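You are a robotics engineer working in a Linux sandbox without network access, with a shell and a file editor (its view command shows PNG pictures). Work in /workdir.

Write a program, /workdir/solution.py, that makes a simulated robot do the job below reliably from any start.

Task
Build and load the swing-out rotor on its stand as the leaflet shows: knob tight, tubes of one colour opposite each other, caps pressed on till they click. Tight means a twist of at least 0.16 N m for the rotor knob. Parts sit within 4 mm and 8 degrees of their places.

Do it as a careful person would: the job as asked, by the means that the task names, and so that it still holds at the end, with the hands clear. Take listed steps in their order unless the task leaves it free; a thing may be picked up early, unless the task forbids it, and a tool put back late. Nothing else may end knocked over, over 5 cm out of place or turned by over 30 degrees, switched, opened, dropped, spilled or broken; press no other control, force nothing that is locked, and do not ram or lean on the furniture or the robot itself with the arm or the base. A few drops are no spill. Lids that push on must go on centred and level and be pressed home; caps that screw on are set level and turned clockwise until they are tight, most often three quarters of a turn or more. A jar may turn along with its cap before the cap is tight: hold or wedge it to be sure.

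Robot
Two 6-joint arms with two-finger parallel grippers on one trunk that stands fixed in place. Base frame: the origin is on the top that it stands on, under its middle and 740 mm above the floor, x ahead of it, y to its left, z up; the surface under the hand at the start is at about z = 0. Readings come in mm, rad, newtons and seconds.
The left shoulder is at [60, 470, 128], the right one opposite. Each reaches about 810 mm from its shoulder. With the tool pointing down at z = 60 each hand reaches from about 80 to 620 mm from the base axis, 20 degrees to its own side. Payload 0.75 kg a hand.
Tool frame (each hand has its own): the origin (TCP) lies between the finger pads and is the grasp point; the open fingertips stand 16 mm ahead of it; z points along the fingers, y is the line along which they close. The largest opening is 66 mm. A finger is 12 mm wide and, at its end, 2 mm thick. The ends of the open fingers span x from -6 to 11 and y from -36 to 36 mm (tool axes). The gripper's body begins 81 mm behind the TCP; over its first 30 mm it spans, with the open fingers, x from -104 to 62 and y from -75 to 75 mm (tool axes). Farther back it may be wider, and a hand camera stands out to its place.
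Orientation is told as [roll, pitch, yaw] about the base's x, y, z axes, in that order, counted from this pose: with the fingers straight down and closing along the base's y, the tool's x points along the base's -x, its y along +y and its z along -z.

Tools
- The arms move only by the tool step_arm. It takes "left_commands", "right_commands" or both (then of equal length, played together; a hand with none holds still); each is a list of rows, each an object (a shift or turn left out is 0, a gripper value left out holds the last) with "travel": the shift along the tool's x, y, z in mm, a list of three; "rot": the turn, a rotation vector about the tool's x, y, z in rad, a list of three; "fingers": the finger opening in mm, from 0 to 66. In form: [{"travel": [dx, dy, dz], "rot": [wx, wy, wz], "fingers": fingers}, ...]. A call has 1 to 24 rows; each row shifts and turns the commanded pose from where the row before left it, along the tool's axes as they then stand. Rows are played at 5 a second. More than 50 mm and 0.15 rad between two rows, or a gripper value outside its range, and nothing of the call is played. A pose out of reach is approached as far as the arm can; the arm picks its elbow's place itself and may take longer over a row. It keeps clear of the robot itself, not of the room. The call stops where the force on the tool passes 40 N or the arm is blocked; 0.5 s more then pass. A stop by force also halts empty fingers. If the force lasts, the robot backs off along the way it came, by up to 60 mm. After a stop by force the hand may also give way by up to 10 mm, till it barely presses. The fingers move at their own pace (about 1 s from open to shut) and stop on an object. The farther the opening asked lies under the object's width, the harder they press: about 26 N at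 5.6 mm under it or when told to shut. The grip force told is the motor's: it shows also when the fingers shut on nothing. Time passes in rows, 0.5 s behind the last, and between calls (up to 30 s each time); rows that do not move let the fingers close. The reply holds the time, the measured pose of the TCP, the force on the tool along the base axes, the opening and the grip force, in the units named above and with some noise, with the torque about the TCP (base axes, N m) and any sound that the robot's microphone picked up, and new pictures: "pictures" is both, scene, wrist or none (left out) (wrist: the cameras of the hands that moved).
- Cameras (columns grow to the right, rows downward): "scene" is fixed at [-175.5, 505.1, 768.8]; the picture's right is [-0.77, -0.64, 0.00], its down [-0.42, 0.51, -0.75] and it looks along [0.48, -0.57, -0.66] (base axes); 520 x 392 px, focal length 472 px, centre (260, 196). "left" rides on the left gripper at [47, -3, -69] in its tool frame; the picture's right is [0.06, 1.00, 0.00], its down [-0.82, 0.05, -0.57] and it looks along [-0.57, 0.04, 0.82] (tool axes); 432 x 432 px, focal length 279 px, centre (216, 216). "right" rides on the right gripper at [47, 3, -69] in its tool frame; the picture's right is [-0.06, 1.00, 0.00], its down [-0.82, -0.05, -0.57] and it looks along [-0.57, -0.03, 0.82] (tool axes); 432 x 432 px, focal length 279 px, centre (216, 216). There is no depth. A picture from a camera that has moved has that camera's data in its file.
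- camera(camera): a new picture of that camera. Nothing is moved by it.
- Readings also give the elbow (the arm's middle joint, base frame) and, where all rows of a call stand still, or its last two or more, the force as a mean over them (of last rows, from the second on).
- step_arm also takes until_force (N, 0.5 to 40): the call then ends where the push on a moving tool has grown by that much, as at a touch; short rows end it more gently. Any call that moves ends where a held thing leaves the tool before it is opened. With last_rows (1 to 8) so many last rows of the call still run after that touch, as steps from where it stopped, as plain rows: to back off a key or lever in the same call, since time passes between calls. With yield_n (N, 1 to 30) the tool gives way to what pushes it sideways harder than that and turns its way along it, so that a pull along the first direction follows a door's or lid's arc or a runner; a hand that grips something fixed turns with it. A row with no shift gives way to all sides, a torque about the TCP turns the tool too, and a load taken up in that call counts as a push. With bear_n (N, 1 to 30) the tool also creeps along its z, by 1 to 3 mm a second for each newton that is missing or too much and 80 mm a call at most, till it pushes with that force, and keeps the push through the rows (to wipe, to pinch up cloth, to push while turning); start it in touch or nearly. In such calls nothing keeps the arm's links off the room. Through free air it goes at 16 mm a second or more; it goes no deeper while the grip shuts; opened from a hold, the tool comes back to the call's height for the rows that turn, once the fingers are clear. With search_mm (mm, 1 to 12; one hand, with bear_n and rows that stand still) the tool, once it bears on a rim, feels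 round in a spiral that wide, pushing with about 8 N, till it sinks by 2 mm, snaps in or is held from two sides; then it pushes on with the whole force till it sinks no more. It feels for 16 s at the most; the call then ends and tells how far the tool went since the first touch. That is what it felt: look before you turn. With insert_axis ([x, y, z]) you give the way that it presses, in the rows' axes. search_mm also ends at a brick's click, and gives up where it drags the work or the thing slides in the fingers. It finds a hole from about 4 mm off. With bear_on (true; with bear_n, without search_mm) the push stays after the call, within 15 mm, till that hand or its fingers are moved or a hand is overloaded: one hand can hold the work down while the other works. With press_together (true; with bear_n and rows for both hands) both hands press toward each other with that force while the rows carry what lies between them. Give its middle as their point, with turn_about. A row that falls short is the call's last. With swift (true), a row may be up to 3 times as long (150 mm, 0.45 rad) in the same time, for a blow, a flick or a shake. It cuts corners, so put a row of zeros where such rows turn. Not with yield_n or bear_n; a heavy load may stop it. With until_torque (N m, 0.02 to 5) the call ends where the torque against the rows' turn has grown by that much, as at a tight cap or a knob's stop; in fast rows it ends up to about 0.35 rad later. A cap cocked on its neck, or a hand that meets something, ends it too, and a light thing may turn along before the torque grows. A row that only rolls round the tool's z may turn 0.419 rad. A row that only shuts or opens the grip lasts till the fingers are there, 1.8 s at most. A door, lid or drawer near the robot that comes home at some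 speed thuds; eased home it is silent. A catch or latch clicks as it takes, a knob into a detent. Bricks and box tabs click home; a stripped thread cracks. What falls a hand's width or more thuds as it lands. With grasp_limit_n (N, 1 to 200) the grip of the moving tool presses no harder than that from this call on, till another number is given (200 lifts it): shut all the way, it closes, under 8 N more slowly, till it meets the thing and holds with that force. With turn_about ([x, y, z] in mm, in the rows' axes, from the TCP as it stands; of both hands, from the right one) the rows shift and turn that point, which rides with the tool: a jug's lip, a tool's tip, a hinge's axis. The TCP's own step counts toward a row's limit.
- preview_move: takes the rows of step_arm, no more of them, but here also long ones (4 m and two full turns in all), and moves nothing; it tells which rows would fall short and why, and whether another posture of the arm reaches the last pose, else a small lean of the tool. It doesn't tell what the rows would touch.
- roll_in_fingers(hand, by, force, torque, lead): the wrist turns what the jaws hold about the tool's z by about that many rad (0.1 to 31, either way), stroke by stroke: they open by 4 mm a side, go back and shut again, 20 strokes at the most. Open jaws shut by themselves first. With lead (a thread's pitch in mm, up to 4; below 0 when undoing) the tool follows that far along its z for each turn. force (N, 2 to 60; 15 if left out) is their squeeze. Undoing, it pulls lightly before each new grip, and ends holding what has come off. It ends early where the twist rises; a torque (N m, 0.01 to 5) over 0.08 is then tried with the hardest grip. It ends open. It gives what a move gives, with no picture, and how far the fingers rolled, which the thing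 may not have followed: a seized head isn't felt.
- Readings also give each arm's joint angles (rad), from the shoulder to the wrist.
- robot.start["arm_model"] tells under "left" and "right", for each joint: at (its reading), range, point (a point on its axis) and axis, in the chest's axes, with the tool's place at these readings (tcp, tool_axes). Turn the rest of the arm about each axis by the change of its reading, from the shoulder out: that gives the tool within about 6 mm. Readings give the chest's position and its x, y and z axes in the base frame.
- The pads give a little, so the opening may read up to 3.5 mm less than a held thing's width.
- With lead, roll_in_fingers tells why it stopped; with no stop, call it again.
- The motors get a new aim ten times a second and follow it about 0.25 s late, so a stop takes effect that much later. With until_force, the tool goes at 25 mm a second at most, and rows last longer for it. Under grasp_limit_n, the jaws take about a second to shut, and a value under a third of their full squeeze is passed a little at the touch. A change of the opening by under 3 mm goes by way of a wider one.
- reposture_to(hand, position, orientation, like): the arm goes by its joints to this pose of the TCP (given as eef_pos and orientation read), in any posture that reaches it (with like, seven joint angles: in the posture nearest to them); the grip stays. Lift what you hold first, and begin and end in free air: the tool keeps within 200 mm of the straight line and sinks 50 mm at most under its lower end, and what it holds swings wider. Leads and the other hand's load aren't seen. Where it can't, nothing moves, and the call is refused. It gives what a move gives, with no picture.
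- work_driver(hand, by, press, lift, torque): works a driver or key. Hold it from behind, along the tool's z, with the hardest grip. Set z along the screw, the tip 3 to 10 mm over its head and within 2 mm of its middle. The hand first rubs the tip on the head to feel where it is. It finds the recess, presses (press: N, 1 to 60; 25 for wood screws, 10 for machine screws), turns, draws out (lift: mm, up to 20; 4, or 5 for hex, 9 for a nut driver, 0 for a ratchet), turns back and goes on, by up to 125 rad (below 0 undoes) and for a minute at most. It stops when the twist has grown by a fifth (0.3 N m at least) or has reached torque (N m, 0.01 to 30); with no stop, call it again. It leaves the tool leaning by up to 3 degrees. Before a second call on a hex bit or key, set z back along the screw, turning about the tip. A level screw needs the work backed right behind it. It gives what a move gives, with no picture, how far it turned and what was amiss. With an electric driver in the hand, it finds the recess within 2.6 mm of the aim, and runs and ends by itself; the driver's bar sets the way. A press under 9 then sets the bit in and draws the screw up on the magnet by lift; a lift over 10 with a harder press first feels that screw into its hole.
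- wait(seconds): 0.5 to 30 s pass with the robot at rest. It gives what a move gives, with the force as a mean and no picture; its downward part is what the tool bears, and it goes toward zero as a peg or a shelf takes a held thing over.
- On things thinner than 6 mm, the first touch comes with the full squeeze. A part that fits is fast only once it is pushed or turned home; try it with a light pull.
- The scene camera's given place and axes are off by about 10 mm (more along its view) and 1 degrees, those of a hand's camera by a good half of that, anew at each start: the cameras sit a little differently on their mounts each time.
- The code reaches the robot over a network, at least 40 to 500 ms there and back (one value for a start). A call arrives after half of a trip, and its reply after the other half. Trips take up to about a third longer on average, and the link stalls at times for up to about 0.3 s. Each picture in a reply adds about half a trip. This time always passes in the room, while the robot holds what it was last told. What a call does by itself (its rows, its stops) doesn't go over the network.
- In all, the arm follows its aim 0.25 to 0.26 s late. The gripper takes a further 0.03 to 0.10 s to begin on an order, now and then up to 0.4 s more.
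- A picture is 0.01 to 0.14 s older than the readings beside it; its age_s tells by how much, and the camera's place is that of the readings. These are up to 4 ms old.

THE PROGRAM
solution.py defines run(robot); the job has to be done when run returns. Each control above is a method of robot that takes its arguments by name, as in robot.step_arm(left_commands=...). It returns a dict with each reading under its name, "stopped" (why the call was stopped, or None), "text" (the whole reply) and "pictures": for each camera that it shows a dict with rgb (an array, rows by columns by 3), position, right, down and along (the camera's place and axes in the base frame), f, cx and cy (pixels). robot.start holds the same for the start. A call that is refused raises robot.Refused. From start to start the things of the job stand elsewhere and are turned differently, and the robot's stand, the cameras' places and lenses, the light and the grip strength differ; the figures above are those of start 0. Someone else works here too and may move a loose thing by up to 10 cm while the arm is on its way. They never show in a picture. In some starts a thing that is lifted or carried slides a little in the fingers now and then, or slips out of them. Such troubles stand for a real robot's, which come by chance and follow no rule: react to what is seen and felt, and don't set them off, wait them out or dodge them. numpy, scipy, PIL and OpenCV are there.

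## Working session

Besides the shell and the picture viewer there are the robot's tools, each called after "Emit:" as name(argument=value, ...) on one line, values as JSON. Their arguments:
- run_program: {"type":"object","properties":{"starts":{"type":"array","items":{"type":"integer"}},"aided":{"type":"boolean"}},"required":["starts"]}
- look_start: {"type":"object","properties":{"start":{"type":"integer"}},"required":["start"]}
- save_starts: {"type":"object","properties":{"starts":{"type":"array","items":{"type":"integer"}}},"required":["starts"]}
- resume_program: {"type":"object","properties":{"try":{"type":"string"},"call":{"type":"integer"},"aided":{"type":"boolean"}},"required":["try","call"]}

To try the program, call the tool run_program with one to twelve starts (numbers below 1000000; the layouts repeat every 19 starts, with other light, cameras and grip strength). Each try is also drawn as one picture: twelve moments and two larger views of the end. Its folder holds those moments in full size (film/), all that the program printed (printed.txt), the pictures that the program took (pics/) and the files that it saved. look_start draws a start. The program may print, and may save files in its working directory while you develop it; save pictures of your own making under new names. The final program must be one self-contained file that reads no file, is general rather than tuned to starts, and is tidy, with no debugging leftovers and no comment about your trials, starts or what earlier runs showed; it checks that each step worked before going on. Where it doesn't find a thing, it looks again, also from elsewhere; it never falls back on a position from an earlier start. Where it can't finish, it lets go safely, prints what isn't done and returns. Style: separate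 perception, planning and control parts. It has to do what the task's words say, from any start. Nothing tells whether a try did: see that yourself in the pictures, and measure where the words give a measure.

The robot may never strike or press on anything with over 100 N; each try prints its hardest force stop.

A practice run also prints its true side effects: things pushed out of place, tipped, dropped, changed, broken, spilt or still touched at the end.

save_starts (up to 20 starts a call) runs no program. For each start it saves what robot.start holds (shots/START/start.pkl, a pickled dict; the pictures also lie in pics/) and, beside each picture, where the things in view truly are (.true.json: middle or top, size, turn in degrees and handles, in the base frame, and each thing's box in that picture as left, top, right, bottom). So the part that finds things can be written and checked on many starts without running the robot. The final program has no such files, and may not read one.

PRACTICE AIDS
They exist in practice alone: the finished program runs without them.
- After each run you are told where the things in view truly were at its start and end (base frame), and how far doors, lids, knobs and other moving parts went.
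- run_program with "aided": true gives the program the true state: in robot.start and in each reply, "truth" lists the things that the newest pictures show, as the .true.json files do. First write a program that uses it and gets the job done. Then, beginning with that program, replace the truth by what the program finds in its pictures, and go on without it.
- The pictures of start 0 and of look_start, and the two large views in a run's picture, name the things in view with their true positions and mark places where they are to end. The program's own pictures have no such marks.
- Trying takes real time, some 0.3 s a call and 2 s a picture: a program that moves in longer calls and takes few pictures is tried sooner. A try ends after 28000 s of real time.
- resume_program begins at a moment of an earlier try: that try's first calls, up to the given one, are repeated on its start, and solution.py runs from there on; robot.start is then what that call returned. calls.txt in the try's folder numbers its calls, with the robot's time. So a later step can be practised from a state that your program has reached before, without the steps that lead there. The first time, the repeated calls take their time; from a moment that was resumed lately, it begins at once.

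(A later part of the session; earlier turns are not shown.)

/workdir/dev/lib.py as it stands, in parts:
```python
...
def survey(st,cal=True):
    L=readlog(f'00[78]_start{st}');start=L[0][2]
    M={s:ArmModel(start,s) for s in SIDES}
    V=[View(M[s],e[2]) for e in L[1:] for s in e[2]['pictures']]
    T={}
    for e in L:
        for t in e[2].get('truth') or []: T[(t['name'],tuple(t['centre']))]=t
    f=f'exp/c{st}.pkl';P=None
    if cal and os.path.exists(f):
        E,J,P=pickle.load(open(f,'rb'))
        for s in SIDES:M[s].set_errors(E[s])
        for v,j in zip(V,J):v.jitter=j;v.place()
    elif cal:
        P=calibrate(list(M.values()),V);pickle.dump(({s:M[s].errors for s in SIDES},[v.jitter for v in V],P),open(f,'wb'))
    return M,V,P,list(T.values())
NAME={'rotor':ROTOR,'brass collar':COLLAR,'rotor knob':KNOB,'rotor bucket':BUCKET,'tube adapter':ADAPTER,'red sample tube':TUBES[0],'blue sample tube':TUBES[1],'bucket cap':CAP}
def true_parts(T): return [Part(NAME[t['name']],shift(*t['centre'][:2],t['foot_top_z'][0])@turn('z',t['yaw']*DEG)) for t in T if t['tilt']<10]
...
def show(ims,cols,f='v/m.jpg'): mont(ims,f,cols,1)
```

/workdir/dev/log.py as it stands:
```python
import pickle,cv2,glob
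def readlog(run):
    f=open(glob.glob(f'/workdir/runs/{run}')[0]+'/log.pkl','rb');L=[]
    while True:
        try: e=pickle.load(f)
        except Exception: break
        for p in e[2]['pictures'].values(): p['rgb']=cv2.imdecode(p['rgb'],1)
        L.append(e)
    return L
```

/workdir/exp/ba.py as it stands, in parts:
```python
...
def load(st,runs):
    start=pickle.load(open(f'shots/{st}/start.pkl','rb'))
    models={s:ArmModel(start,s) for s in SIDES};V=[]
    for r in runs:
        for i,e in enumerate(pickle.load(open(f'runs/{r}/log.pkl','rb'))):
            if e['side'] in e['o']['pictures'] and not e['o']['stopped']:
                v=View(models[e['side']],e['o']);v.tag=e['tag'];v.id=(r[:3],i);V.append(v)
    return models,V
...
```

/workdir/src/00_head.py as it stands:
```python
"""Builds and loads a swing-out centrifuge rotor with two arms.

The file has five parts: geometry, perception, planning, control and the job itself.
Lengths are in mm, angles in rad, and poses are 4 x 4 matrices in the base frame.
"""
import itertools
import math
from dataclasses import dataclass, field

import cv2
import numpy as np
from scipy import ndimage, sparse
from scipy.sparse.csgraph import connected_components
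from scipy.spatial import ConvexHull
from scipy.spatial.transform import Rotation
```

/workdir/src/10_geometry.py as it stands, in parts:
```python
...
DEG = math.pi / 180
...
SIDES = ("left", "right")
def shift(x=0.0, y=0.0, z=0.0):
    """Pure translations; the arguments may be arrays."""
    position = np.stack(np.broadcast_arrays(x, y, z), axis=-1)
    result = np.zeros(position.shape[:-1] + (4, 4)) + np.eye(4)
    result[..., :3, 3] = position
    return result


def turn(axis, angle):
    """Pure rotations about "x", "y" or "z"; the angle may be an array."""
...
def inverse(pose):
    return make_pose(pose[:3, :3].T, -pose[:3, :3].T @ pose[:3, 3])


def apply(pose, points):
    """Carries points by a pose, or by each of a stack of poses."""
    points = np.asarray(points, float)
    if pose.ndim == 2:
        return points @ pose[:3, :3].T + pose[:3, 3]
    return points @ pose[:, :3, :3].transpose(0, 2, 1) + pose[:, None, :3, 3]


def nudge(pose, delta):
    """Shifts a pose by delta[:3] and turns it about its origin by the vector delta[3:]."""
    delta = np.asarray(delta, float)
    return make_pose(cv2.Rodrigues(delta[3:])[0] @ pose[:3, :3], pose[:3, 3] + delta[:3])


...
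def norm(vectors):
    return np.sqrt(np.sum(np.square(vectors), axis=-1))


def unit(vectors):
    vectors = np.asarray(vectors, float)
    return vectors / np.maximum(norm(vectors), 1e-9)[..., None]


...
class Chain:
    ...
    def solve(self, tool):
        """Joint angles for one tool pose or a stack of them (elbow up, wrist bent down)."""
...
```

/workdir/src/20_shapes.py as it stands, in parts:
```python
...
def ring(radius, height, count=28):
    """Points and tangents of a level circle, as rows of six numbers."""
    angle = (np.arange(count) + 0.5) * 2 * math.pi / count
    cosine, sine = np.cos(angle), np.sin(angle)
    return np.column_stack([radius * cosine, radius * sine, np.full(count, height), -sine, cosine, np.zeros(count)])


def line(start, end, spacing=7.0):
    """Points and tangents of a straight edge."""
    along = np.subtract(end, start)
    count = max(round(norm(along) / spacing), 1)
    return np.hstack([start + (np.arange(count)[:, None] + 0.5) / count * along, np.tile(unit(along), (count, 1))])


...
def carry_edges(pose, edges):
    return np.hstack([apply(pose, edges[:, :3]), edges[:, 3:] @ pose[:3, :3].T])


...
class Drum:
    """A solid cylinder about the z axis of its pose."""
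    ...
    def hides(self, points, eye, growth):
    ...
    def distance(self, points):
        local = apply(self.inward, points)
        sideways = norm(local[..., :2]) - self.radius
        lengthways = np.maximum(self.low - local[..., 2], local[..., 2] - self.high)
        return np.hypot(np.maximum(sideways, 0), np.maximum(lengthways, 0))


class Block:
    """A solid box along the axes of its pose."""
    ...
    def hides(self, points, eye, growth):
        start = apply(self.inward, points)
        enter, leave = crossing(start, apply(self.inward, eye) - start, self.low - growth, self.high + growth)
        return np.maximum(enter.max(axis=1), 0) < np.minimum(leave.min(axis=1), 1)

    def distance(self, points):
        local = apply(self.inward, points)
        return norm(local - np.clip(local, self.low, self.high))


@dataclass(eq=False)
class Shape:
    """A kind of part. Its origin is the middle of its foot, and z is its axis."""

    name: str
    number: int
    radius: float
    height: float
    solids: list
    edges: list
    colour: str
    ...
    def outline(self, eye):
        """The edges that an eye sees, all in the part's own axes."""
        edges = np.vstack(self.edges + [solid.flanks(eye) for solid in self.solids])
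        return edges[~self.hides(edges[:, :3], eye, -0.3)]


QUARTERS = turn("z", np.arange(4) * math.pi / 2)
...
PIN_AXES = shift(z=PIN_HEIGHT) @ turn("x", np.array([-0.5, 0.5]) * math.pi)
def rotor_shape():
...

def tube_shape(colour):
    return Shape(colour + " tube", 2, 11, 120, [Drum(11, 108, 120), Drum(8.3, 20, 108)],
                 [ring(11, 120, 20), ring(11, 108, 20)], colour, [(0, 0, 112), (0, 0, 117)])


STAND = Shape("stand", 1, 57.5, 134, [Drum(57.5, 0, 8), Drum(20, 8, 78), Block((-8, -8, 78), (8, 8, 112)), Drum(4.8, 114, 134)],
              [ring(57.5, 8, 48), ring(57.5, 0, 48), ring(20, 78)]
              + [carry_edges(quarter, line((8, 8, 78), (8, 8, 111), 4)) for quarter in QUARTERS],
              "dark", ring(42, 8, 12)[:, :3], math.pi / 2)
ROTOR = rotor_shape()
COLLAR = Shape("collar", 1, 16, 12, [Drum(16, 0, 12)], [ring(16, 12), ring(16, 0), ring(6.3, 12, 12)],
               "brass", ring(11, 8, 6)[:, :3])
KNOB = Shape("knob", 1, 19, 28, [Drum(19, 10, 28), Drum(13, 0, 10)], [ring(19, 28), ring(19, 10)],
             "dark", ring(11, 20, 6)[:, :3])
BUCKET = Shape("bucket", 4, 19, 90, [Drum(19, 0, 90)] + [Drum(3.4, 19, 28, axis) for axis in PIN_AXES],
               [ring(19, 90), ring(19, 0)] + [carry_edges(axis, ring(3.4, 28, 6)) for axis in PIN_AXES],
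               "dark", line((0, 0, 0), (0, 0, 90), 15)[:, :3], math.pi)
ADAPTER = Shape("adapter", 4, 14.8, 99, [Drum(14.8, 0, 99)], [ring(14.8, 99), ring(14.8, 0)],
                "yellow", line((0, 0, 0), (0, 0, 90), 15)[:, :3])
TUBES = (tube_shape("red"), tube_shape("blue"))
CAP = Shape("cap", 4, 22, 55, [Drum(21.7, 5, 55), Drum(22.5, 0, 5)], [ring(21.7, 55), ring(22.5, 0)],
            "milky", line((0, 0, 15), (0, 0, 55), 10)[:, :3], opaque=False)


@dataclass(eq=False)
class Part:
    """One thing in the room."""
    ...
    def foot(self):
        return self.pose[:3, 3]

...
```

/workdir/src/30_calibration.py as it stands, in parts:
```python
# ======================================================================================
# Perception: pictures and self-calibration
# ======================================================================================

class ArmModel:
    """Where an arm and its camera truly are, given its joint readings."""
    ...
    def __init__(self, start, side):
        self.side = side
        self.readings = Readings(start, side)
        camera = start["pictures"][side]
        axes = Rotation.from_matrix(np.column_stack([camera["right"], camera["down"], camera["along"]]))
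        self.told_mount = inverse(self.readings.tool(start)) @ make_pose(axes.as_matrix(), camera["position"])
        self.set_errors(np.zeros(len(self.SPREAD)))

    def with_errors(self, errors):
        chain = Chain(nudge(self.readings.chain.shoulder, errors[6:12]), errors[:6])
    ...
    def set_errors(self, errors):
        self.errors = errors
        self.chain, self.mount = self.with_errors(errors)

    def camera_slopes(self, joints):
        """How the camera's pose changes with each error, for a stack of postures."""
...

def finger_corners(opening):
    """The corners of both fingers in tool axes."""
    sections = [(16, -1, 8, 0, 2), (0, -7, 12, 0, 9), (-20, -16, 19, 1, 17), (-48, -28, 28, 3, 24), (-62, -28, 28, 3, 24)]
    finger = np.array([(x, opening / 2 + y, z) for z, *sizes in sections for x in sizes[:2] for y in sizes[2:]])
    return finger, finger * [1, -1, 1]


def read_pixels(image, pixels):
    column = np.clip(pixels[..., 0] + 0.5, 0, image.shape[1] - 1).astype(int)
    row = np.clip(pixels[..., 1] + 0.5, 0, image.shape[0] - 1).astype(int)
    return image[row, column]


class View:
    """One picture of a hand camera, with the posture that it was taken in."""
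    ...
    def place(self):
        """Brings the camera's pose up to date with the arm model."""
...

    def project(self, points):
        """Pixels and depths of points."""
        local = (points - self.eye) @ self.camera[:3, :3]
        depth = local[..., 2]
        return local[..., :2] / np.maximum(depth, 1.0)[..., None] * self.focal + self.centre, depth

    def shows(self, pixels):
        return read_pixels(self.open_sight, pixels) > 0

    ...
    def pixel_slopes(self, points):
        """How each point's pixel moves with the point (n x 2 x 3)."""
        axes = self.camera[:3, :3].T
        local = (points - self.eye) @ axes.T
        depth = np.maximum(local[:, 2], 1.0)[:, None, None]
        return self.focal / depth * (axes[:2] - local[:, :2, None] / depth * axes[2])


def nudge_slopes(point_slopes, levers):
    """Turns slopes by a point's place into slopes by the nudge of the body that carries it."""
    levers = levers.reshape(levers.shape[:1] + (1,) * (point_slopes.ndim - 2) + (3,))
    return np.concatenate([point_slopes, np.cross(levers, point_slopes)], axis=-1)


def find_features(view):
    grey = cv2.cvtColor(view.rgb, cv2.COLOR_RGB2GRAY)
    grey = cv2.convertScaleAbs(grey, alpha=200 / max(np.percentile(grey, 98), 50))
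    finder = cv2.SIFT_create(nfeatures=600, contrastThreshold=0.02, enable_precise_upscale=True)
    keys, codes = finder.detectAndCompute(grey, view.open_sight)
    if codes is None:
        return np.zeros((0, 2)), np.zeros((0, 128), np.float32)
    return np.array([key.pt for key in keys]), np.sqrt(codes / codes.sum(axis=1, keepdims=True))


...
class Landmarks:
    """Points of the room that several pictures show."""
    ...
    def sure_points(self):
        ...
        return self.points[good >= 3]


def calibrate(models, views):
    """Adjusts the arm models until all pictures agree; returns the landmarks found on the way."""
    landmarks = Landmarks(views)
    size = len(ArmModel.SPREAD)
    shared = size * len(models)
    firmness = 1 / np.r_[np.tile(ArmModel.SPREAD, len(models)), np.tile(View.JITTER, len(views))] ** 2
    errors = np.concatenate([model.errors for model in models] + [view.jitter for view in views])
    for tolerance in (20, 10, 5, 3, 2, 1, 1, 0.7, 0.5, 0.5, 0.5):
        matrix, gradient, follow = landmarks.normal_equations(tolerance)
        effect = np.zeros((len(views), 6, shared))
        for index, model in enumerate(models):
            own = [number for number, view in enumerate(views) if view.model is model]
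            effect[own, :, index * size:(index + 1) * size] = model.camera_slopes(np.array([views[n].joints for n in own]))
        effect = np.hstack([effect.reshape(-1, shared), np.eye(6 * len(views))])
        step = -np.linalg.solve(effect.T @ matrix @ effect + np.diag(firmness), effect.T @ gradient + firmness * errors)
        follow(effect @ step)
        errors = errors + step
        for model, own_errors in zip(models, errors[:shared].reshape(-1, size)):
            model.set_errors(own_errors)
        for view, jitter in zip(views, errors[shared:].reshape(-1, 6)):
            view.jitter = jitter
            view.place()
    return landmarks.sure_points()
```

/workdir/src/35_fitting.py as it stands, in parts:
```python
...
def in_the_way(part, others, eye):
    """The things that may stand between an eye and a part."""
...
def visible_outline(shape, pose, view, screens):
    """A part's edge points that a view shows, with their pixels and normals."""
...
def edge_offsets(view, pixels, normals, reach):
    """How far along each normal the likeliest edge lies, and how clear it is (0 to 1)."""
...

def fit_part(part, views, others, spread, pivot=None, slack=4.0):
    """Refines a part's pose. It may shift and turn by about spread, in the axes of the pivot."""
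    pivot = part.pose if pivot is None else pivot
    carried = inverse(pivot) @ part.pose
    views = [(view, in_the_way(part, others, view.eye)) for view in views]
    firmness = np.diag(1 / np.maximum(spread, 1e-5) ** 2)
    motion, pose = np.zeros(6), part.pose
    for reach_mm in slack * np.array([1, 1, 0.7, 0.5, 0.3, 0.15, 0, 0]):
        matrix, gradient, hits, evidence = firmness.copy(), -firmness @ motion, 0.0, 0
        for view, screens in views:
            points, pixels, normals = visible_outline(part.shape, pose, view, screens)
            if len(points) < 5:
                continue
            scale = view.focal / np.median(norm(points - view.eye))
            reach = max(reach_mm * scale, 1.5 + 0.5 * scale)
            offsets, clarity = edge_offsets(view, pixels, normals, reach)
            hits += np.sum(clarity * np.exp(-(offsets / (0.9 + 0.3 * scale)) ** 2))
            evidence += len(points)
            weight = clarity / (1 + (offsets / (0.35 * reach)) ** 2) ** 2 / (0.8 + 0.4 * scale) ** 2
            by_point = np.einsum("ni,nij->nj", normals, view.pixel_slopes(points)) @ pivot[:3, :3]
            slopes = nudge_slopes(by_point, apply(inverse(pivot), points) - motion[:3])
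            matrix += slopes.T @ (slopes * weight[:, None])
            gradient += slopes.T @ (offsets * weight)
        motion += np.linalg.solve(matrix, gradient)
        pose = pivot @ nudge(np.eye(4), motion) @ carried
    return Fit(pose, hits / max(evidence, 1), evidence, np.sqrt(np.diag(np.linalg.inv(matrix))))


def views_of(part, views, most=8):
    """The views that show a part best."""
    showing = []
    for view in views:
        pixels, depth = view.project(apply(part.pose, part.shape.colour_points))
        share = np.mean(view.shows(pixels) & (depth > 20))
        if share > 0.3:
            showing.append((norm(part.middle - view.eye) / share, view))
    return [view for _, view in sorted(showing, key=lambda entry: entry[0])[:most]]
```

View /workdir/v/m.jpg

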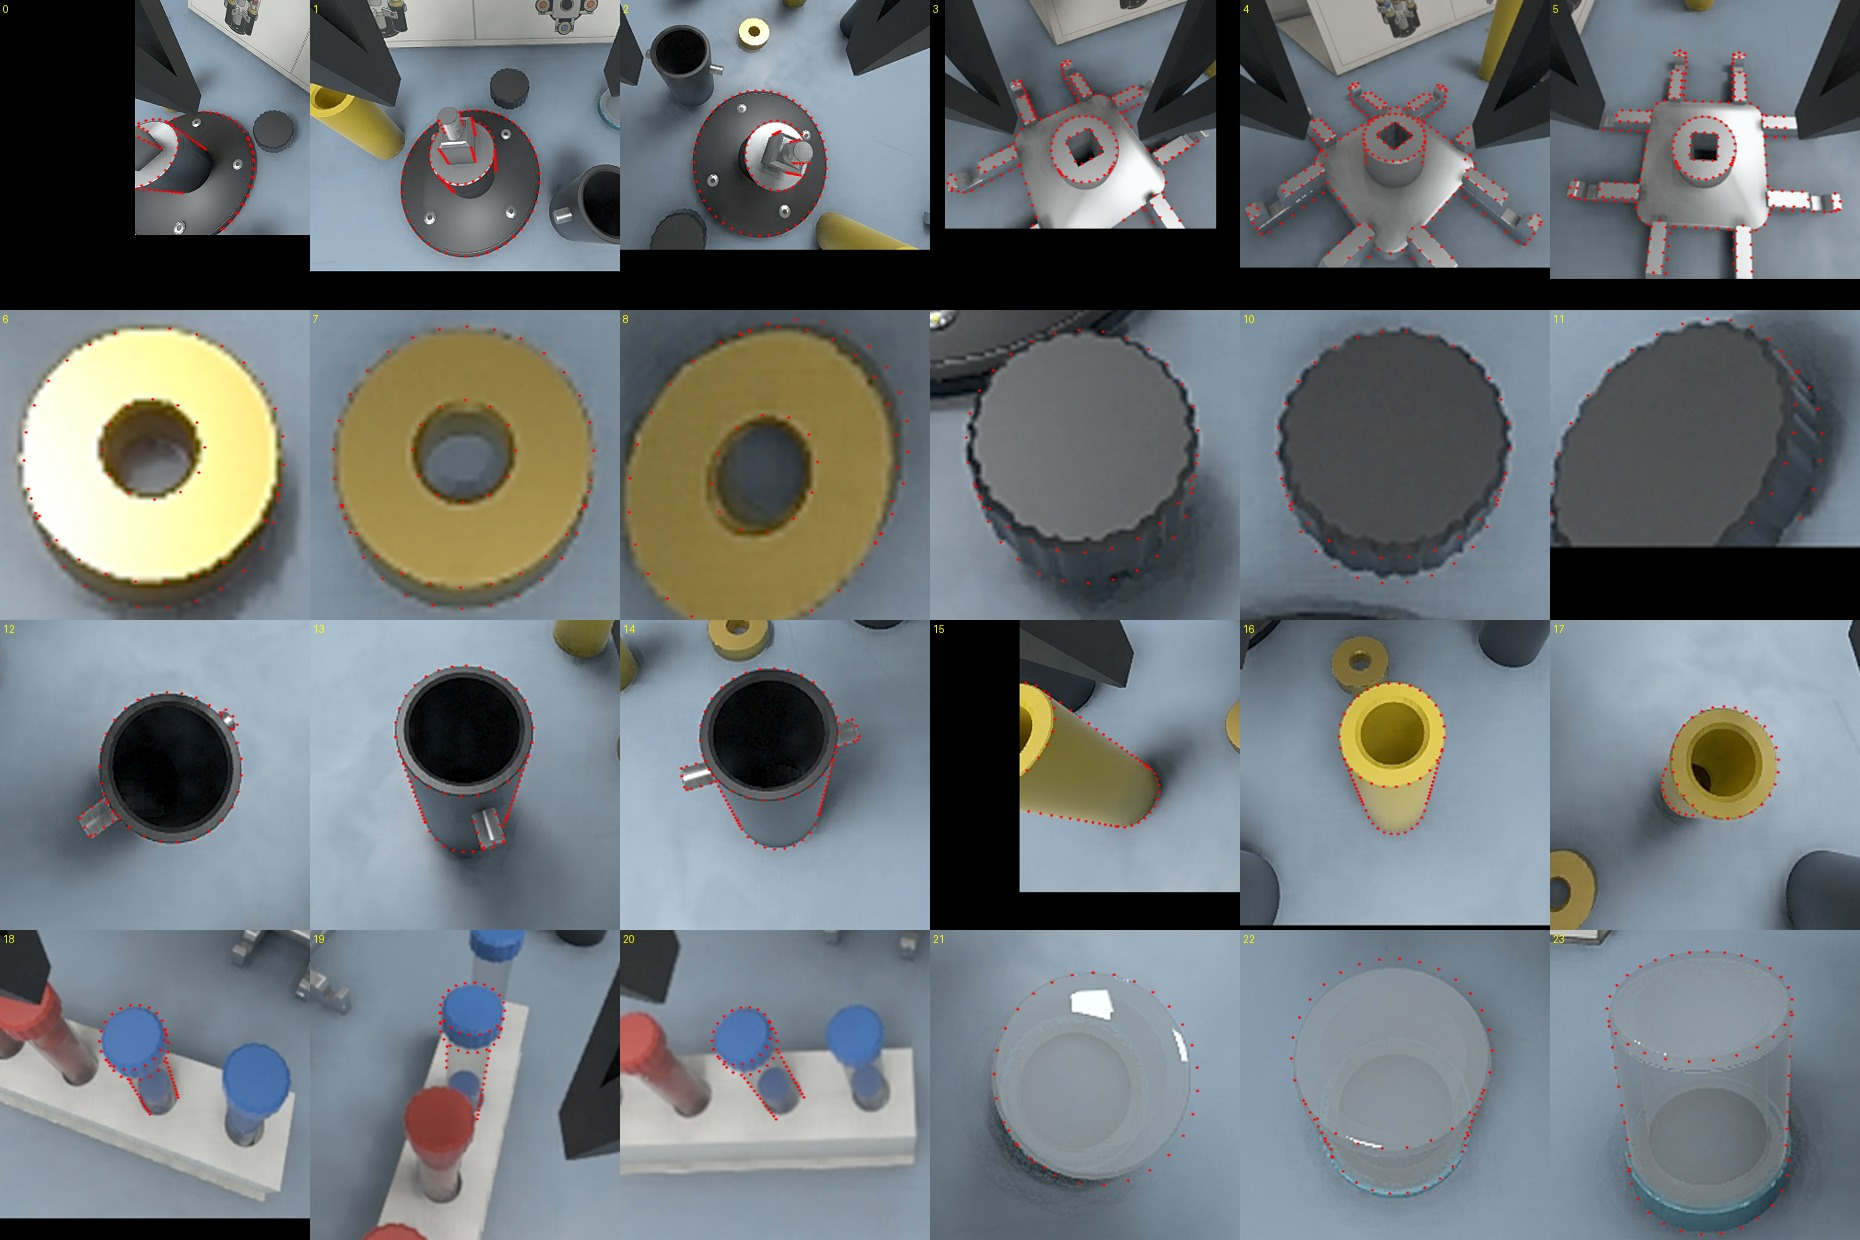

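View /workdir/v/m1.jpg

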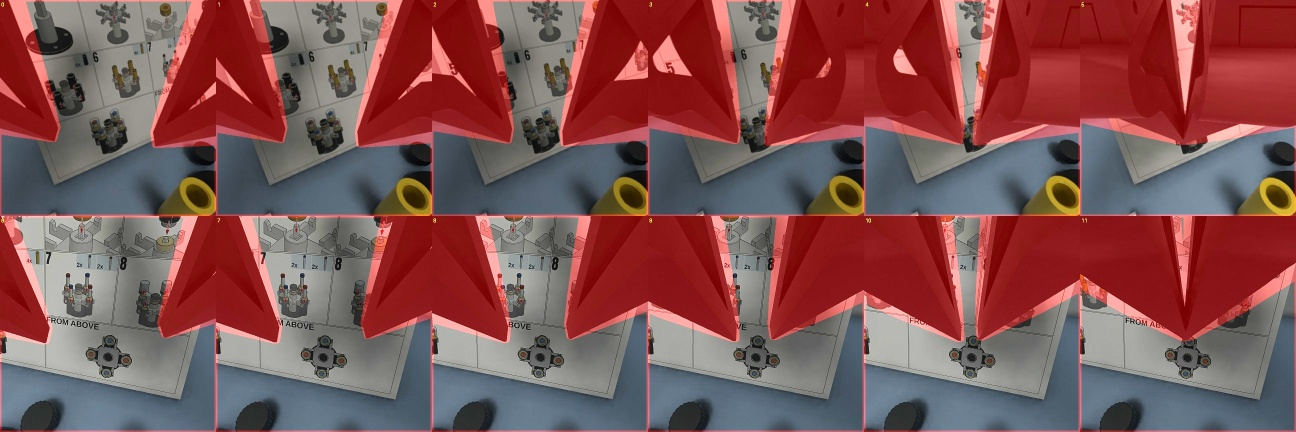

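```bash
cd /workdir; cat > /tmp/a.py <<'E'
exec(open('/workdir/dev/lib.py').read())
C={};FT={}
for st in range(19):
    M,V,P,T=survey(st);TP=true_parts(T)
    for p in TP: p.pose=fit_part(p,views_of(p,V),TP,[10,10,10,0,0,.1 if p.shape.period else 0],slack=8).pose
    g=np.stack(np.meshgrid(np.arange(120,400,10.),np.arange(-450,250,10.),[0.]),-1).reshape(-1,3);tab={};per=[]
    for s in SIDES:
        A=[]
        for v in V:
            if v.model.side==s:
                px,d=v.project(g);a=read_pixels(v.smooth,px)[v.shows(px)&(d>0)];A.append(a)
                if len(a)>100 and s=='right': per.append(np.median(a[:,2]))
        tab[s]=np.median(np.vstack(A),0);C.setdefault('table',[]).append(np.vstack(A)/tab[s])
    print(st,tab['left'].round(),tab['right'].round(),np.percentile(per,[0,50,100]).round())
    for p in TP:
        for v in views_of(p,V):
            X=apply(p.pose,p.shape.colour_points);px,d=v.project(X);ok=v.shows(px)
            for o in in_the_way(p,TP,v.eye): ok&=~o.hides(X,v.eye)
            C.setdefault(p.shape.name,[]).append(read_pixels(v.smooth,px)[ok]/tab[v.model.side])
for k,a in C.items():
    a=np.log(np.vstack(a)+.05);q=[5,25,50,75,95]
    print(f'{k:10}','G',np.percentile(a[:,1],q),'R-B',np.percentile(a[:,0]-a[:,2],q),'R-G',np.percentile(a[:,0]-a[:,1],q))
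E
OMP_NUM_THREADS=1 python /tmp/a.py &
cat > /tmp/b.py <<'E'
exec(open('/workdir/dev/lib.py').read())
M,V,P,T=survey(2);TP=true_parts(T)
for r in ('004','006'):
  for e in pickle.load(open(f'runs/{r}_start2/log.pkl','rb')):
    if e['side'] in e['o']['pictures'] and not e['o']['stopped'] and e['tag'] not in('grip','finger'):
        v=View(M[e['side']],e['o']);V.append(v)
calibrate(list(M.values()),V)
TP.append(Part(STAND,shift(394,-90)))
for p in TP: p.pose=fit_part(p,views_of(p,V,14),TP,[10,10,10]+[.03]*2+[.1 if p.shape.period else 0],slack=8).pose
ims=[]
# for rings (r,z): mean edge energy over the views
for sh,zr,rr in ((STAND,(70,140),(0,25)),(KNOB,(-5,35),(5,25)),(COLLAR,(-5,20),(0,20)),(TUBES[1],(60,125),(0,15)),(CAP,(-5,62),(10,28)),(BUCKET,(60,95),(10,25)),(ADAPTER,(70,105),(5,20))):
    p=min([p for p in TP if p.shape is sh],key=lambda p:sum(norm(v.eye-p.middle) for v in views_of(p,V,3)));print(sh.name,p.foot)
    Z=np.arange(*zr,.1)[::-1];R=np.arange(*rr,.1);E=0
    for v in views_of(p,V,14):
        g=np.sqrt(v.smooth);gx=cv2.Sobel(g,-1,1,0);gy=cv2.Sobel(g,-1,0,1)
        for a in np.arange(0,6.28,.2):
            X=apply(p.pose,np.stack(np.broadcast_arrays(R[None]*np.cos(a),R[None]*np.sin(a),Z[:,None]),-1));px=v.project(X)[0];t=unit(v.project(X+p.pose[:3,:3]@[-np.sin(a),np.cos(a),0])[0]-px)
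            ax,ay=[cv2.remap(i,np.float32(px),None,cv2.INTER_CUBIC) for i in (gx,gy)];n=norm(ax*t[...,1:]-ay*t[...,:1])**2;m=norm(ax*t[...,:1]+ay*t[...,1:])**2
            E=E+(n-m)/(n+m+1)**.6*v.shows(px)
    im=cv2.applyColorMap(np.uint8(np.clip(E/E.max(),0,1)*255),cv2.COLORMAP_TURBO)[...,::-1].copy()
    pk=np.argwhere((E==ndimage.maximum_filter(E,15))&(E>.3*E.max()));print([(round(float(R[j]),1),round(float(Z[i]),1),round(float(E[i,j]/E.max()),2)) for i,j in sorted(pk,key=lambda k:-E[tuple(k)])[:7]]);ims.append(im)
show(ims,7)
E
OMP_NUM_THREADS=1 python /tmp/b.py; wait
```

```text
0 [ 99. 113. 126.] [101. 117. 130.] [115. 130. 146.]
1 [102. 120. 132.] [ 84. 101. 113.] [ 94. 113. 127.]
2 [ 89. 104. 117.] [106. 126. 143.] [123. 143. 157.]
3 [ 73.  91. 109.] [ 96. 115. 131.] [116. 132. 147.]
4 [ 98. 116. 130.] [100. 124. 143.] [130. 143. 169.]
5 [107. 115. 123.] [100. 114. 126.] [107. 124. 145.]
6 [ 95. 107. 117.] [104. 114. 124.] [112. 123. 138.]
7 [ 82.  95. 105.] [ 87. 105. 117.] [ 89. 121. 131.]
8 [ 94. 109. 126.] [122. 138. 151.] [132. 151. 169.]
9 [ 79.  99. 119.] [ 96. 116. 138.] [124. 136. 156.]
10 [102. 114. 127.] [106. 124. 140.] [107. 142. 154.]
11 [108. 121. 134.] [106. 122. 136.] [121. 134. 155.]
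12 [113. 133. 146.] [106. 118. 126.] [105. 125. 148.]
13 [ 96. 117. 140.] [115. 135. 157.] [137. 148. 180.]
14 [113. 126. 133.] [105. 118. 124.] [ 98. 123. 138.]
15 [ 93. 110. 130.] [100. 116. 134.] [103. 132. 153.]
16 [102. 116. 127.] [113. 125. 131.] [112. 135. 146.]
17 [ 97. 115. 132.] [105. 119. 132.] [119. 132. 140.]
18 [ 99. 113. 132.] [105. 120. 135.] [103. 133. 149.]
table      G [-1.2  -0.21  0.05  0.15  0.28] R-B [-0.06 -0.03 -0.    0.05  0.29] R-G [-0.03 -0.02 -0.    0.03  0.15]
rotor      G [-0.35 -0.09  0.07  0.32  0.74] R-B [0.1  0.22 0.23 0.25 0.27] R-G [0.06 0.12 0.13 0.14 0.15]
collar     G [-0.49 -0.19  0.17  0.52  0.76] R-B [0.48 1.06 1.21 1.25 1.3 ] R-G [0.14 0.28 0.33 0.34 0.36]
bucket     G [-2.96 -2.6  -1.49 -1.28 -0.86] R-B [-0.11 -0.05 -0.    0.06  0.19] R-G [-0.08 -0.02  0.01  0.05  0.12]
adapter    G [-0.99 -0.38 -0.23 -0.07  0.32] R-B [0.9  1.26 1.49 1.66 2.16] R-G [0.23 0.27 0.29 0.31 0.43]
red tube   G [-1.3  -0.69 -0.52 -0.32 -0.03] R-B [0.81 1.09 1.2  1.36 1.43] R-G [0.68 0.92 1.05 1.15 1.2 ]
blue tube  G [-0.87 -0.28 -0.15 -0.06  0.11] R-B [-0.97 -0.89 -0.76 -0.61 -0.33] R-G [-0.5  -0.45 -0.35 -0.25 -0.09]
knob       G [-1.34 -1.08 -0.9  -0.44 -0.12] R-B [0.1  0.19 0.21 0.23 0.25] R-G [0.07 0.12 0.13 0.14 0.15]
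cap        G [-0.4  -0.16 -0.06  0.01  0.16] R-B [0.03 0.08 0.1  0.12 0.15] R-G [0.   0.04 0.05 0.06 0.08]
stand [394.52 -89.79   2.76]
[(19.9, 75.6, 1.0), (3.9, 133.0, 0.48)]
knob [ 468.55 -126.77    1.18]
[(18.7, 28.0, 1.0), (19.0, 13.4, 0.57)]
collar [ 285.37 -138.06    1.97]
[(6.1, 11.9, 1.0), (15.8, 11.7, 0.78)]
blue tube [221.06 153.1    5.44]
[(10.5, 119.9, 1.0), (10.5, 110.8, 0.75), (6.9, 61.4, 0.59), (5.9, 108.2, 0.37), (0.0, 122.9, 0.35), (4.5, 123.3, 0.32), (0.0, 115.1, 0.31)]
cap [ 426.56 -379.37   -0.39]
[(20.6, 56.6, 1.0), (20.4, 55.6, 1.0), (22.2, 8.7, 0.82), (21.8, 1.3, 0.71), (22.0, 3.8, 0.69), (22.9, 3.1, 0.69), (16.2, 11.0, 0.47)]
bucket [ 246.72 -220.05    1.41]
[(15.3, 89.2, 1.0), (16.5, 91.0, 0.84), (18.9, 90.0, 0.79), (19.1, 86.0, 0.41), (19.0, 82.6, 0.37)]
adapter [ 218.5  -112.03    1.43]
[(8.9, 97.9, 1.0), (14.7, 99.1, 0.62), (10.4, 99.6, 0.6), (9.9, 101.6, 0.44)]
```

View /workdir/v/m.jpg

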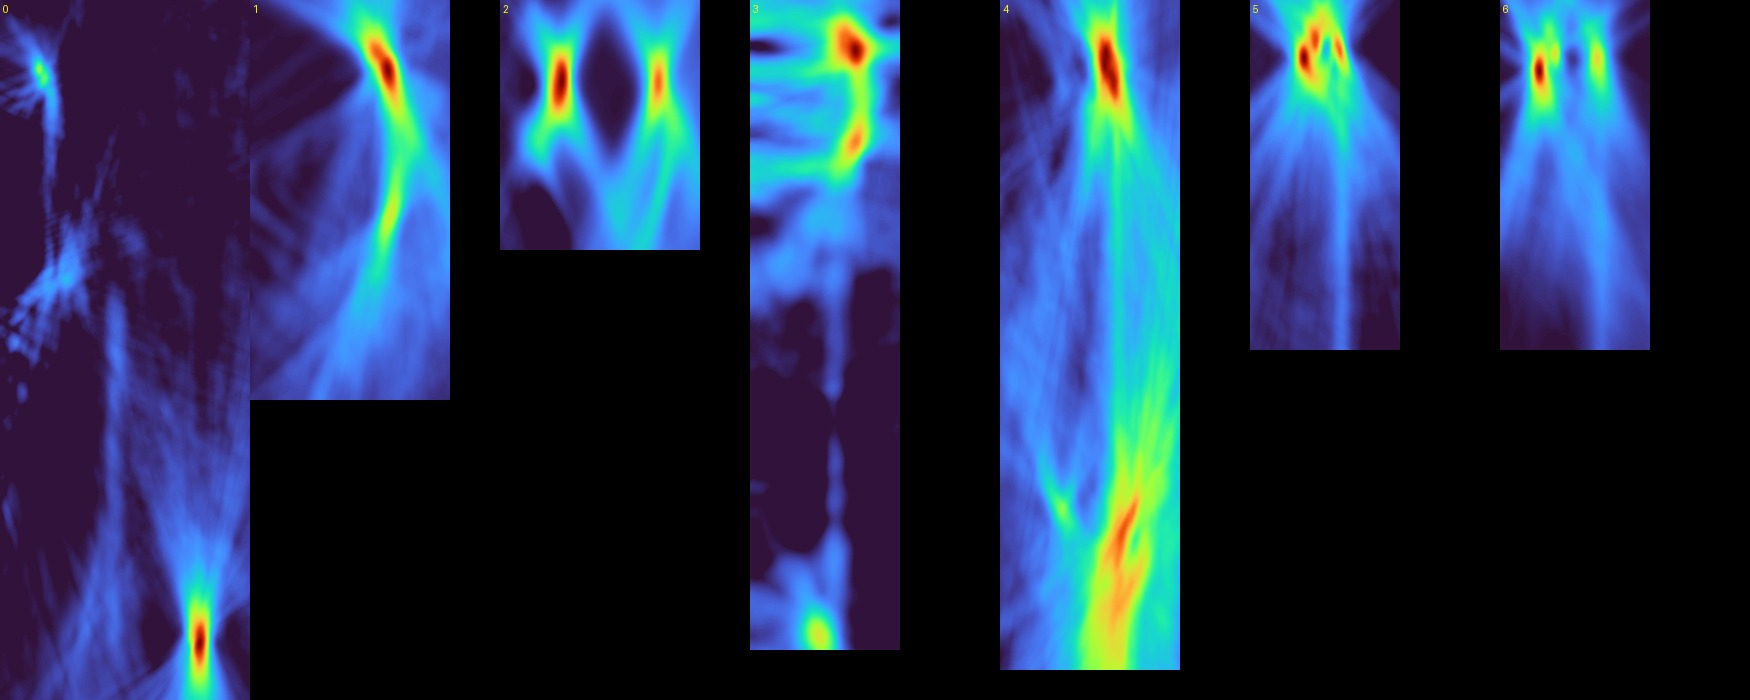

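```bash
cd /workdir; python - <<'E'
s=open('src/20_shapes.py').read()
a=s.index('def tube_shape');b=s.index('@dataclass(eq=False)\nclass Part')
s=s[:a]+'''def tube_shape(colour):
    return Shape(colour + " tube", 2, 10.5, 120, [Drum(10.5, 110.5, 120), Drum(7.8, 20, 110.5)],
                 [ring(10.5, 120, 20), ring(10.5, 110.5, 20)], colour, ring(4, 115, 4)[:, :3])


STAND = Shape("stand", 1, 57.5, 134,
              [Drum(57.5, 0, 8), Drum(20, 8, 76.3), Block((-8, -8, 76), (8, 8, 112)), Drum(4.9, 114, 133)],
              [ring(57.5, 8, 48), ring(57.5, 0, 48), ring(20, 76.3), ring(4, 134, 10)]
              + [carry_edges(quarter, line((8, 8, 77), (8, 8, 111), 4)) for quarter in QUARTERS],
              "black", ring(42, 8, 12)[:, :3], math.pi / 2)
ROTOR = rotor_shape()
COLLAR = Shape("collar", 1, 16, 12, [Drum(15.9, 0, 12)], [ring(15.9, 12), ring(15.9, 0), ring(6.1, 12, 14)],
               "yellow", ring(11, 8, 6)[:, :3])
KNOB = Shape("knob", 1, 19, 28, [Drum(18.7, 12.5, 27.5), Drum(13, 0, 12.5)], [ring(18.6, 27.5), ring(18.7, 12.5)],
             "black", ring(11, 20, 6)[:, :3])
BUCKET = Shape("bucket", 4, 19, 90, [Drum(19, 0, 90)] + [Drum(3.4, 19, 28, axis) for axis in PIN_AXES],
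               [ring(19, 90), ring(19, 0), ring(15.9, 89.8, 16)] + [carry_edges(axis, ring(3.4, 28, 6)) for axis in PIN_AXES],
               "dark", line((0, 0, 0), (0, 0, 90), 15)[:, :3], math.pi)
ADAPTER = Shape("adapter", 4, 14.8, 99, [Drum(14.8, 0, 99)], [ring(14.8, 99), ring(14.8, 0), ring(9.4, 98.8, 14)],
                "yellow", line((0, 0, 0), (0, 0, 99), 16)[:, :3])
TUBES = (tube_shape("red"), tube_shape("blue"))
CAP = Shape("cap", 4, 22, 55, [Drum(20.8, 6.5, 54.5), Drum(22.3, 0, 6.5)], [ring(20.7, 54.5), ring(22.3, 0)],
            "milky", np.vstack([ring(10, height, 3) for height in (15, 30, 45)])[:, :3], opaque=False)


'''+s[b:]
open('src/20_shapes.py','w').write(s)

# split: 30 = views, 35 = fitting, 40 = calibration
s=open('src/30_calibration.py').read()
a=s.index('def find_features')
open('src/30_views.py','w').write(s[:a].replace('Perception: pictures and self-calibration','Perception: pictures'))
c='''# ======================================================================================
# Perception: self-calibration
# ======================================================================================

'''+s[a:s.index('def calibrate')]+'''class Outlines:
    """Parts that stand on the table and that several pictures show."""

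    def __init__(self, views, parts, others):
        self.views, self.parts, self.others = views, parts, others

    def normal_equations(self, tolerance):
        """Least-squares terms for the cameras' nudges, and a function that makes the parts follow."""
        size = 6 * len(self.views)
        matrix, gradient, followers = np.zeros((size, size)), np.zeros(size), []
        for part in self.parts:
            own = np.diag(1 / np.array([10, 10, 0.2, 1e-5, 1e-5, 0.1 if part.shape.period else 1e-5]) ** 2)
            pull, coupling = own[2] * part.foot[2], np.zeros((size, 6))
            for view in views_of(part, self.views, 14):
                match = match_outline(part.shape, part.pose, view, in_the_way(part, self.others, view.eye), tolerance)
                rows = slice(6 * self.views.index(view), 6 * self.views.index(view) + 6)
                by_part = nudge_slopes(match.slopes, match.points - part.foot)
                by_view = -nudge_slopes(match.slopes, match.points - view.eye)
                own += by_part.T @ by_part
                pull -= by_part.T @ match.offsets
                coupling[rows] = by_view.T @ by_part
                matrix[rows, rows] += by_view.T @ by_view
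                gradient[rows] -= by_view.T @ match.offsets
            yielding = np.linalg.inv(own)
            matrix -= coupling @ yielding @ coupling.T
            gradient -= coupling @ yielding @ pull
            followers.append((part, yielding @ pull, yielding @ coupling.T))

        def follow(step):
            for part, drift, response in followers:
                part.pose = nudge(part.pose, -drift - response @ step)

        return matrix, gradient, follow


def calibrate(models, views, sources, tolerances):
    """Adjusts the arm models until all pictures agree about the landmarks and outlines."""
    size = len(ArmModel.SPREAD)
    shared = size * len(models)
    firmness = 1 / np.r_[np.tile(ArmModel.SPREAD, len(models)), np.tile(View.JITTER, len(views))] ** 2
    errors = np.concatenate([model.errors for model in models] + [view.jitter for view in views])
    for tolerance in tolerances:
        matrices, gradients, followers = zip(*[source.normal_equations(tolerance) for source in sources])
        effect = np.zeros((len(views), 6, len(models), size))
        for index, model in enumerate(models):
            own = [view.model is model for view in views]
            effect[own, :, index] = model.camera_slopes(np.array([view.joints for view in views])[own])
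        effect = np.hstack([effect.reshape(-1, shared), np.eye(6 * len(views))])
        step = -np.linalg.solve(effect.T @ sum(matrices) @ effect + np.diag(firmness),
                                effect.T @ sum(gradients) + firmness * errors)
        for follow in followers:
            follow(effect @ step)
        errors = errors + step
        for model, own_errors in zip(models, errors[:shared].reshape(-1, size)):
            model.set_errors(own_errors)
        for view, jitter in zip(views, errors[shared:].reshape(-1, 6)):
            view.jitter = jitter
            view.place()


'''
open('src/40_calibration.py','w').write(c)
import os;os.remove('src/30_calibration.py')

s=open('src/30_views.py').read()
s=s.replace('''        self.set_errors(np.zeros(len(self.SPREAD)))
''','''        self.set_errors(np.zeros(len(self.SPREAD)))
        self.table_colour = np.ones(3)
''')
s=s.replace('''    def project(self, points):''','''    @cached_property
    def edge_fields(self):
        """Each pixel's edge direction as a doubled angle, sharp and blurred."""
        fields = []
        for blur in (0.9, 2.2):
            image = cv2.GaussianBlur(self.smooth, (0, 0), blur)
            slope = (cv2.Sobel(image, -1, 1, 0) + 1j * cv2.Sobel(image, -1, 0, 1)) * (0.5 + blur) / 8
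            doubled = np.sum(slope**2, axis=-1)
            strength = np.abs(doubled).astype(np.float32)
            rivals = cv2.GaussianBlur(strength, (0, 0), 2 * blur)
            fields.append(np.complex64(doubled / (strength + 0.2 * rivals + self.grain**2)))
        return fields

    def has_colour(self, pixels, colour):
        red, green, blue = np.moveaxis(np.log(read_pixels(self.smooth, pixels) / self.model.table_colour + 0.05), -1, 0)
        return COLOURS[colour](green, red - blue, red - green)

    def project(self, points):''')
s=s.replace('''def finger_corners''','''# Colours by their brightness, warmth and redness, each as a log ratio to the table's colour.
COLOURS = {
    "table": lambda light, warm, red: (light > -0.9) & (np.abs(warm) < 0.1),
    "milky": lambda light, warm, red: (light > -0.6) & (warm > 0.04) & (warm < 0.18),
    "grey": lambda light, warm, red: (light > -0.6) & (warm > 0.14) & (warm < 0.4),
    "dark": lambda light, warm, red: (light < -0.7) & (np.abs(warm) < 0.4),
    "black": lambda light, warm, red: (light < np.where(warm > 0.15, 0.0, -0.7)) & (np.abs(warm) < 0.4),
    "yellow": lambda light, warm, red: (warm > 0.45) & (red < 0.5),
    "red": lambda light, warm, red: red > 0.6,
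    "blue": lambda light, warm, red: warm < -0.3,
}


def finger_corners''')
open('src/30_views.py','w').write(s)
s=open('src/00_head.py').read().replace('from dataclasses import dataclass, field\n','from dataclasses import dataclass\nfrom functools import cached_property\n');open('src/00_head.py','w').write(s)

s=open('src/35_fitting.py').read()
a=s.index('def fit_part');b=s.index('def views_of')
s=s[:a]+'''def match_outline(shape, pose, view, screens, slack):
    """Pairs the outline of a part, which may be off by slack mm, with the edges in one view."""
    points, pixels, normals = visible_outline(shape, pose, view, screens)
    if len(points) == 0:
        return Match(points, points, np.zeros(0), 0.0)
    scale = view.focal / np.median(norm(points - view.eye))
    reach = max(slack * scale, 1.5 + 0.5 * scale)
    offsets, clarity = edge_offsets(view, pixels, normals, reach)
    weight = np.sqrt(clarity) / (1 + (offsets / (0.35 * reach)) ** 2) / (0.8 + 0.4 * scale)
    slopes = np.einsum("ni,nij->nj", normals * weight[:, None], view.pixel_slopes(points))
    return Match(points, slopes, offsets * weight, clarity @ np.exp(-(offsets / (0.9 + 0.3 * scale)) ** 2))


def fit_part(part, views, others, spread, pivot=None, slack=4.0):
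    """Refines a part's pose. It may shift and turn by about spread, in the axes of the pivot."""
    pivot = part.pose if pivot is None else pivot
    carried = inverse(pivot) @ part.pose
    screens = [in_the_way(part, others, view.eye) for view in views]
    firmness = np.diag(1 / np.maximum(spread, 1e-5) ** 2)
    motion, pose = np.zeros(6), part.pose
    for share in (1, 1, 0.7, 0.5, 0.3, 0.15, 0, 0):
        matrix, gradient = firmness.copy(), -firmness @ motion
        matches = [match_outline(part.shape, pose, view, own, share * slack) for view, own in zip(views, screens)]
        for match in matches:
            slopes = nudge_slopes(match.slopes @ pivot[:3, :3], apply(inverse(pivot), match.points) - motion[:3])
            matrix += slopes.T @ slopes
            gradient += slopes.T @ match.offsets
        motion += np.linalg.solve(matrix, gradient)
        pose = pivot @ nudge(np.eye(4), motion) @ carried
    evidence = sum(len(match.points) for match in matches)
    return Fit(pose, sum(match.hits for match in matches) / max(evidence, 1), evidence, np.sqrt(np.diag(np.linalg.inv(matrix))))


'''+s[b:]
s=s.replace('''@dataclass
class Fit''','''@dataclass
class Match:
    points: np.ndarray
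    slopes: np.ndarray  # how each weighted offset changes as its point moves
    offsets: np.ndarray
    hits: float


@dataclass
class Fit''')
open('src/35_fitting.py','w').write(s)
E
cat > src/45_search.py <<'E'
# ======================================================================================
# Perception: finding the parts and the bounds of the room
# ======================================================================================

RACK_FLOOR = 4.5


def table_grid(x_range, y_range, spacing=4.0):
    x, y = np.meshgrid(np.arange(*x_range, spacing), np.arange(*y_range, spacing), indexing="ij")
    return np.stack([x, y, np.zeros_like(x)], axis=-1)


def learn_table_colour(model, views):
    spots = table_grid((120, 400), (-450, 250), 10).reshape(-1, 3)
    samples = []
    for view in views:
        if view.model is model:
            pixels = view.project(spots)[0]
            samples.append(read_pixels(view.smooth, pixels)[view.shows(pixels)])
    model.table_colour = np.median(np.vstack(samples), axis=0)


def colour_share(points, colour, views, screens=()):
    """For each row of points, the share of their sightings that have the colour."""
    agreeing, seen = np.zeros(len(points)), np.zeros(len(points))
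    for view in views:
        rows = rows_in_sight(points.mean(axis=1), view, screens)
        pixels = view.project(points[rows])[0]
        shown = view.shows(pixels)
        agreeing[rows] += np.mean(shown & view.has_colour(pixels, colour), axis=1)
        seen[rows] += np.mean(shown, axis=1)
    return agreeing / (seen + 0.2)


def rows_in_sight(points, view, screens):
    pixels, depth = view.project(points)
    rows = np.flatnonzero((depth > 40) & (depth < 700) & (np.abs(pixels - view.centre).max(axis=1) < 1.1 * view.centre[0]))
    for screen in screens:
        rows = rows[~screen.hides(points[rows], view.eye)]
    return rows


def edge_score(shape, poses, views, screens):
    """For each of many poses, how well the edges in the views follow a rough outline."""
    turns_freely = shape is not ROTOR
    up = poses[0, 2, :3]
    eye = [230, 0, shape.height / 2 + 300 * up[2]] if turns_freely else 1000 * up
    edges = shape.outline(np.array(eye))
    edges = edges[::1 + len(edges) // 70]
    total, seen = np.zeros(len(poses)), np.zeros(len(poses))
    for view in views:
        rows = rows_in_sight(apply(poses, [[0, 0, shape.height / 2]])[:, 0], view, screens)
        facing = poses[rows]
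        if turns_freely:
            toward = np.einsum("ni,nij->nj", view.eye - facing[:, :3, 3], facing[:, :3, :3])
            facing = facing @ turn("z", np.arctan2(toward[:, 1], toward[:, 0]))
        pixels, depth = view.project(apply(facing, edges[:, :3]))
        along = unit(view.project(apply(facing, edges[:, :3] + edges[:, 3:]))[0] - pixels) @ [1, -1j]
        sharp, blurred = (read_pixels(field, pixels) for field in view.edge_fields)
        shown = view.shows(pixels)
        total[rows] -= np.mean(shown * np.real(np.where(depth > 190, sharp, blurred) * along**2), axis=1)
        seen[rows] += np.mean(shown, axis=1)
    return total / (seen + 0.5)


def resting_poses(shape, posture):
    """The ways in which a part can rest with its middle over the origin."""
    if posture == "lying":
        return turn("z", np.arange(0, 180, 10) * DEG) @ shift(-shape.height / 2, 0, shape.radius) @ turn("y", math.pi / 2)
    spins = turn("z", np.arange(0, 90, 5 if shape is ROTOR else 90) * DEG)
    if posture == "inverted":
        return spins @ shift(z=shape.height) @ turn("y", math.pi)
    return spins @ shift(z=RACK_FLOOR if shape in TUBES else 0)


def best_variant(part, variants, views, others):
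    """The one of several poses whose outline the views bear out best."""
    screens = [in_the_way(part, others, view.eye) for view in views]

    def merit(pose):
        matches = [match_outline(part.shape, pose, view, own, 0) for view, own in zip(views, screens)]
        return sum(match.hits - 0.4 * len(match.points) for match in matches)

    return max(variants, key=merit)


def fit_resting(part, views, others, slack=5.0, level=0.5):
    """Fits a part that rests on the table or in the rack; level is the doubt about the table's height."""
    lying = abs(part.pose[2, 2]) < 0.7
    wobble = 0.04 if part.shape in TUBES else 0.02 if lying else 0
    spread = [10, 10, level, wobble, wobble, 0.2 if lying or part.shape.period else 0]
    return fit_part(part, views, others, spread, shift(*part.middle), slack)


def settle_guess(part, views, others, level):
    """Takes a roughly found part to its exact pose, with the right end up and the right spin."""
    views = views_of(part, views)
    fit = fit_resting(part, views, others, level=level)
    variants = [np.eye(4)]
    if part.shape in (BUCKET, STAND):
        variants = list(turn("z", np.linspace(0, part.shape.period, 24, endpoint=False)))
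    if abs(part.pose[2, 2]) < 0.7:
        variants += [shift(z=part.shape.height) @ turn("x", math.pi) @ spin for spin in variants]
    if len(variants) == 1 or fit.support < 0.35:
        return fit
    part.pose = best_variant(part, [fit.pose @ variant for variant in variants], views, others)
    return fit_resting(part, views, others, 2.0, level)


def search(shape, posture, spots, views, known, most, level=0.5):
    """Looks for parts of one kind over spots of the table; returns fits, the best first."""
    for other in known:
        if not (shape in TUBES and other.shape is RACK):
            spots = spots[other.distance(spots + [0, 0, 8]) > min(shape.radius, 20) - 4]
    screens = [other for other in known if other.shape is LEAFLET]
    rests = resting_poses(shape, posture)
    if len(rests) > 1 and shape not in TUBES:
        core = apply(rests[0], [[0, 0, shape.height / 2]])
        spots = spots[colour_share(spots[:, None] + core, shape.colour, views, screens) > 0.5]
    poses = []
    for rest in rests:
        share = colour_share(spots[:, None] + apply(rest, shape.colour_points), shape.colour, views, screens)
        likely = np.argsort(-share)[:min(np.sum(share > 0.45), 12000 // len(rests))]
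        poses.append((shift(*spots[likely].T) @ rest, share[likely]))
    poses, share = (np.concatenate(column) for column in zip(*poses))
    if len(poses) == 0:
        return []
    score = edge_score(shape, poses, views, screens) * share
    middles = apply(poses, [[0, 0, shape.height / 2]])[:, 0]
    fits = []
    while len(fits) < most and score.max() > 0.1:
        best = score.argmax()
        fit = settle_guess(Part(shape, poses[best]), views, known, level)
        fit.score = score[best], share[best]
        fits.append(fit)
        score[norm(middles - middles[best]) < 1.5 * shape.radius] = 0
    return fits


E
cat >> src/20_shapes.py <<'E'
RACK=LEAFLET=None
E
python - <<'E'
s=open('/workdir/dev/lib.py').read()
s=s.replace("P=calibrate(list(M.values()),V);","lm=Landmarks(V);calibrate(list(M.values()),V,[lm],(20,10,5,3,2,1,1,.7,.5,.5,.5));P=lm.sure_points();")
s=s.replace("    return M,V,P","    for m in M.values(): learn_table_colour(m,V)\n    return M,V,P")
open('/workdir/dev/lib.py','w').write(s)
E
cat > /tmp/a.py <<'E'
exec(open('/workdir/dev/lib.py').read())
ims=[]
for st in (2,7,9,13):
    M,V,P,T=survey(st);TP=true_parts(T);lm=Landmarks(V)
    for p in TP: p.pose=fit_resting(p,views_of(p,V),TP,8,5).pose
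    t=time.time();calibrate(list(M.values()),V,[lm,Outlines(V,[p for p in TP if p.shape not in TUBES],TP)],(3,2,1,.5,.5));P=lm.sure_points()
    Q=P[(P[:,2]>10)&(P[:,1]<300)&(P[:,0]>400)];w=np.abs(Q[:,0]-.568*Q[:,2]-np.median(Q[:,0]-.568*Q[:,2]))<4
    c=np.linalg.lstsq(np.c_[np.ones(w.sum()),Q[w,1:]],Q[w,0],rcond=None)[0];print(st,time.time()-t,w.sum(),c*[1,100,100],Q[w].min(0),Q[w].max(0))
    def mean(X):
        A=0;W=0
        for v in V:
            px,d=v.project(X);w=(v.shows(px)&(d>0))/np.maximum(d,1)**3;A=A+cv2.remap(v.smooth/np.float32(v.model.table_colour),np.float32(px),None,1)*w[...,None];W=W+w
        return np.uint8(np.clip(A/(W[...,None]+1e-20)*[110,130,150],0,255))
    y,z=np.meshgrid(np.arange(250,-500,-1.),np.arange(330,-20,-1.));a=mean(np.stack([c[0]+c[1]*y+c[2]*z,y,z],-1))
    y,x=np.meshgrid(np.arange(650,-850,-2.),np.arange(800,-100,-2.));b=mean(np.stack([x,y,0*x],-1));ims.append(np.vstack([a,b]))
show(ims,2)
E
python /tmp/a.py
```

```text
2 0.933600902557373 234 [530.98   1.1   57.58] [ 536.98 -301.69   10.57] [665.06 112.89 231.48]
7 1.0084216594696045 334 [470.87   0.62  57.3 ] [ 476.76 -278.92   10.72] [614.09 121.05 251.78]
9 0.7902989387512207 194 [511.95  -2.97  57.77] [ 521.13 -245.23   16.91] [660.53  77.58 259.16]
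13 0.7721271514892578 228 [521.43   0.03  58.07] [ 528.18 -392.96   13.92] [672.78  15.26 260.15]
```

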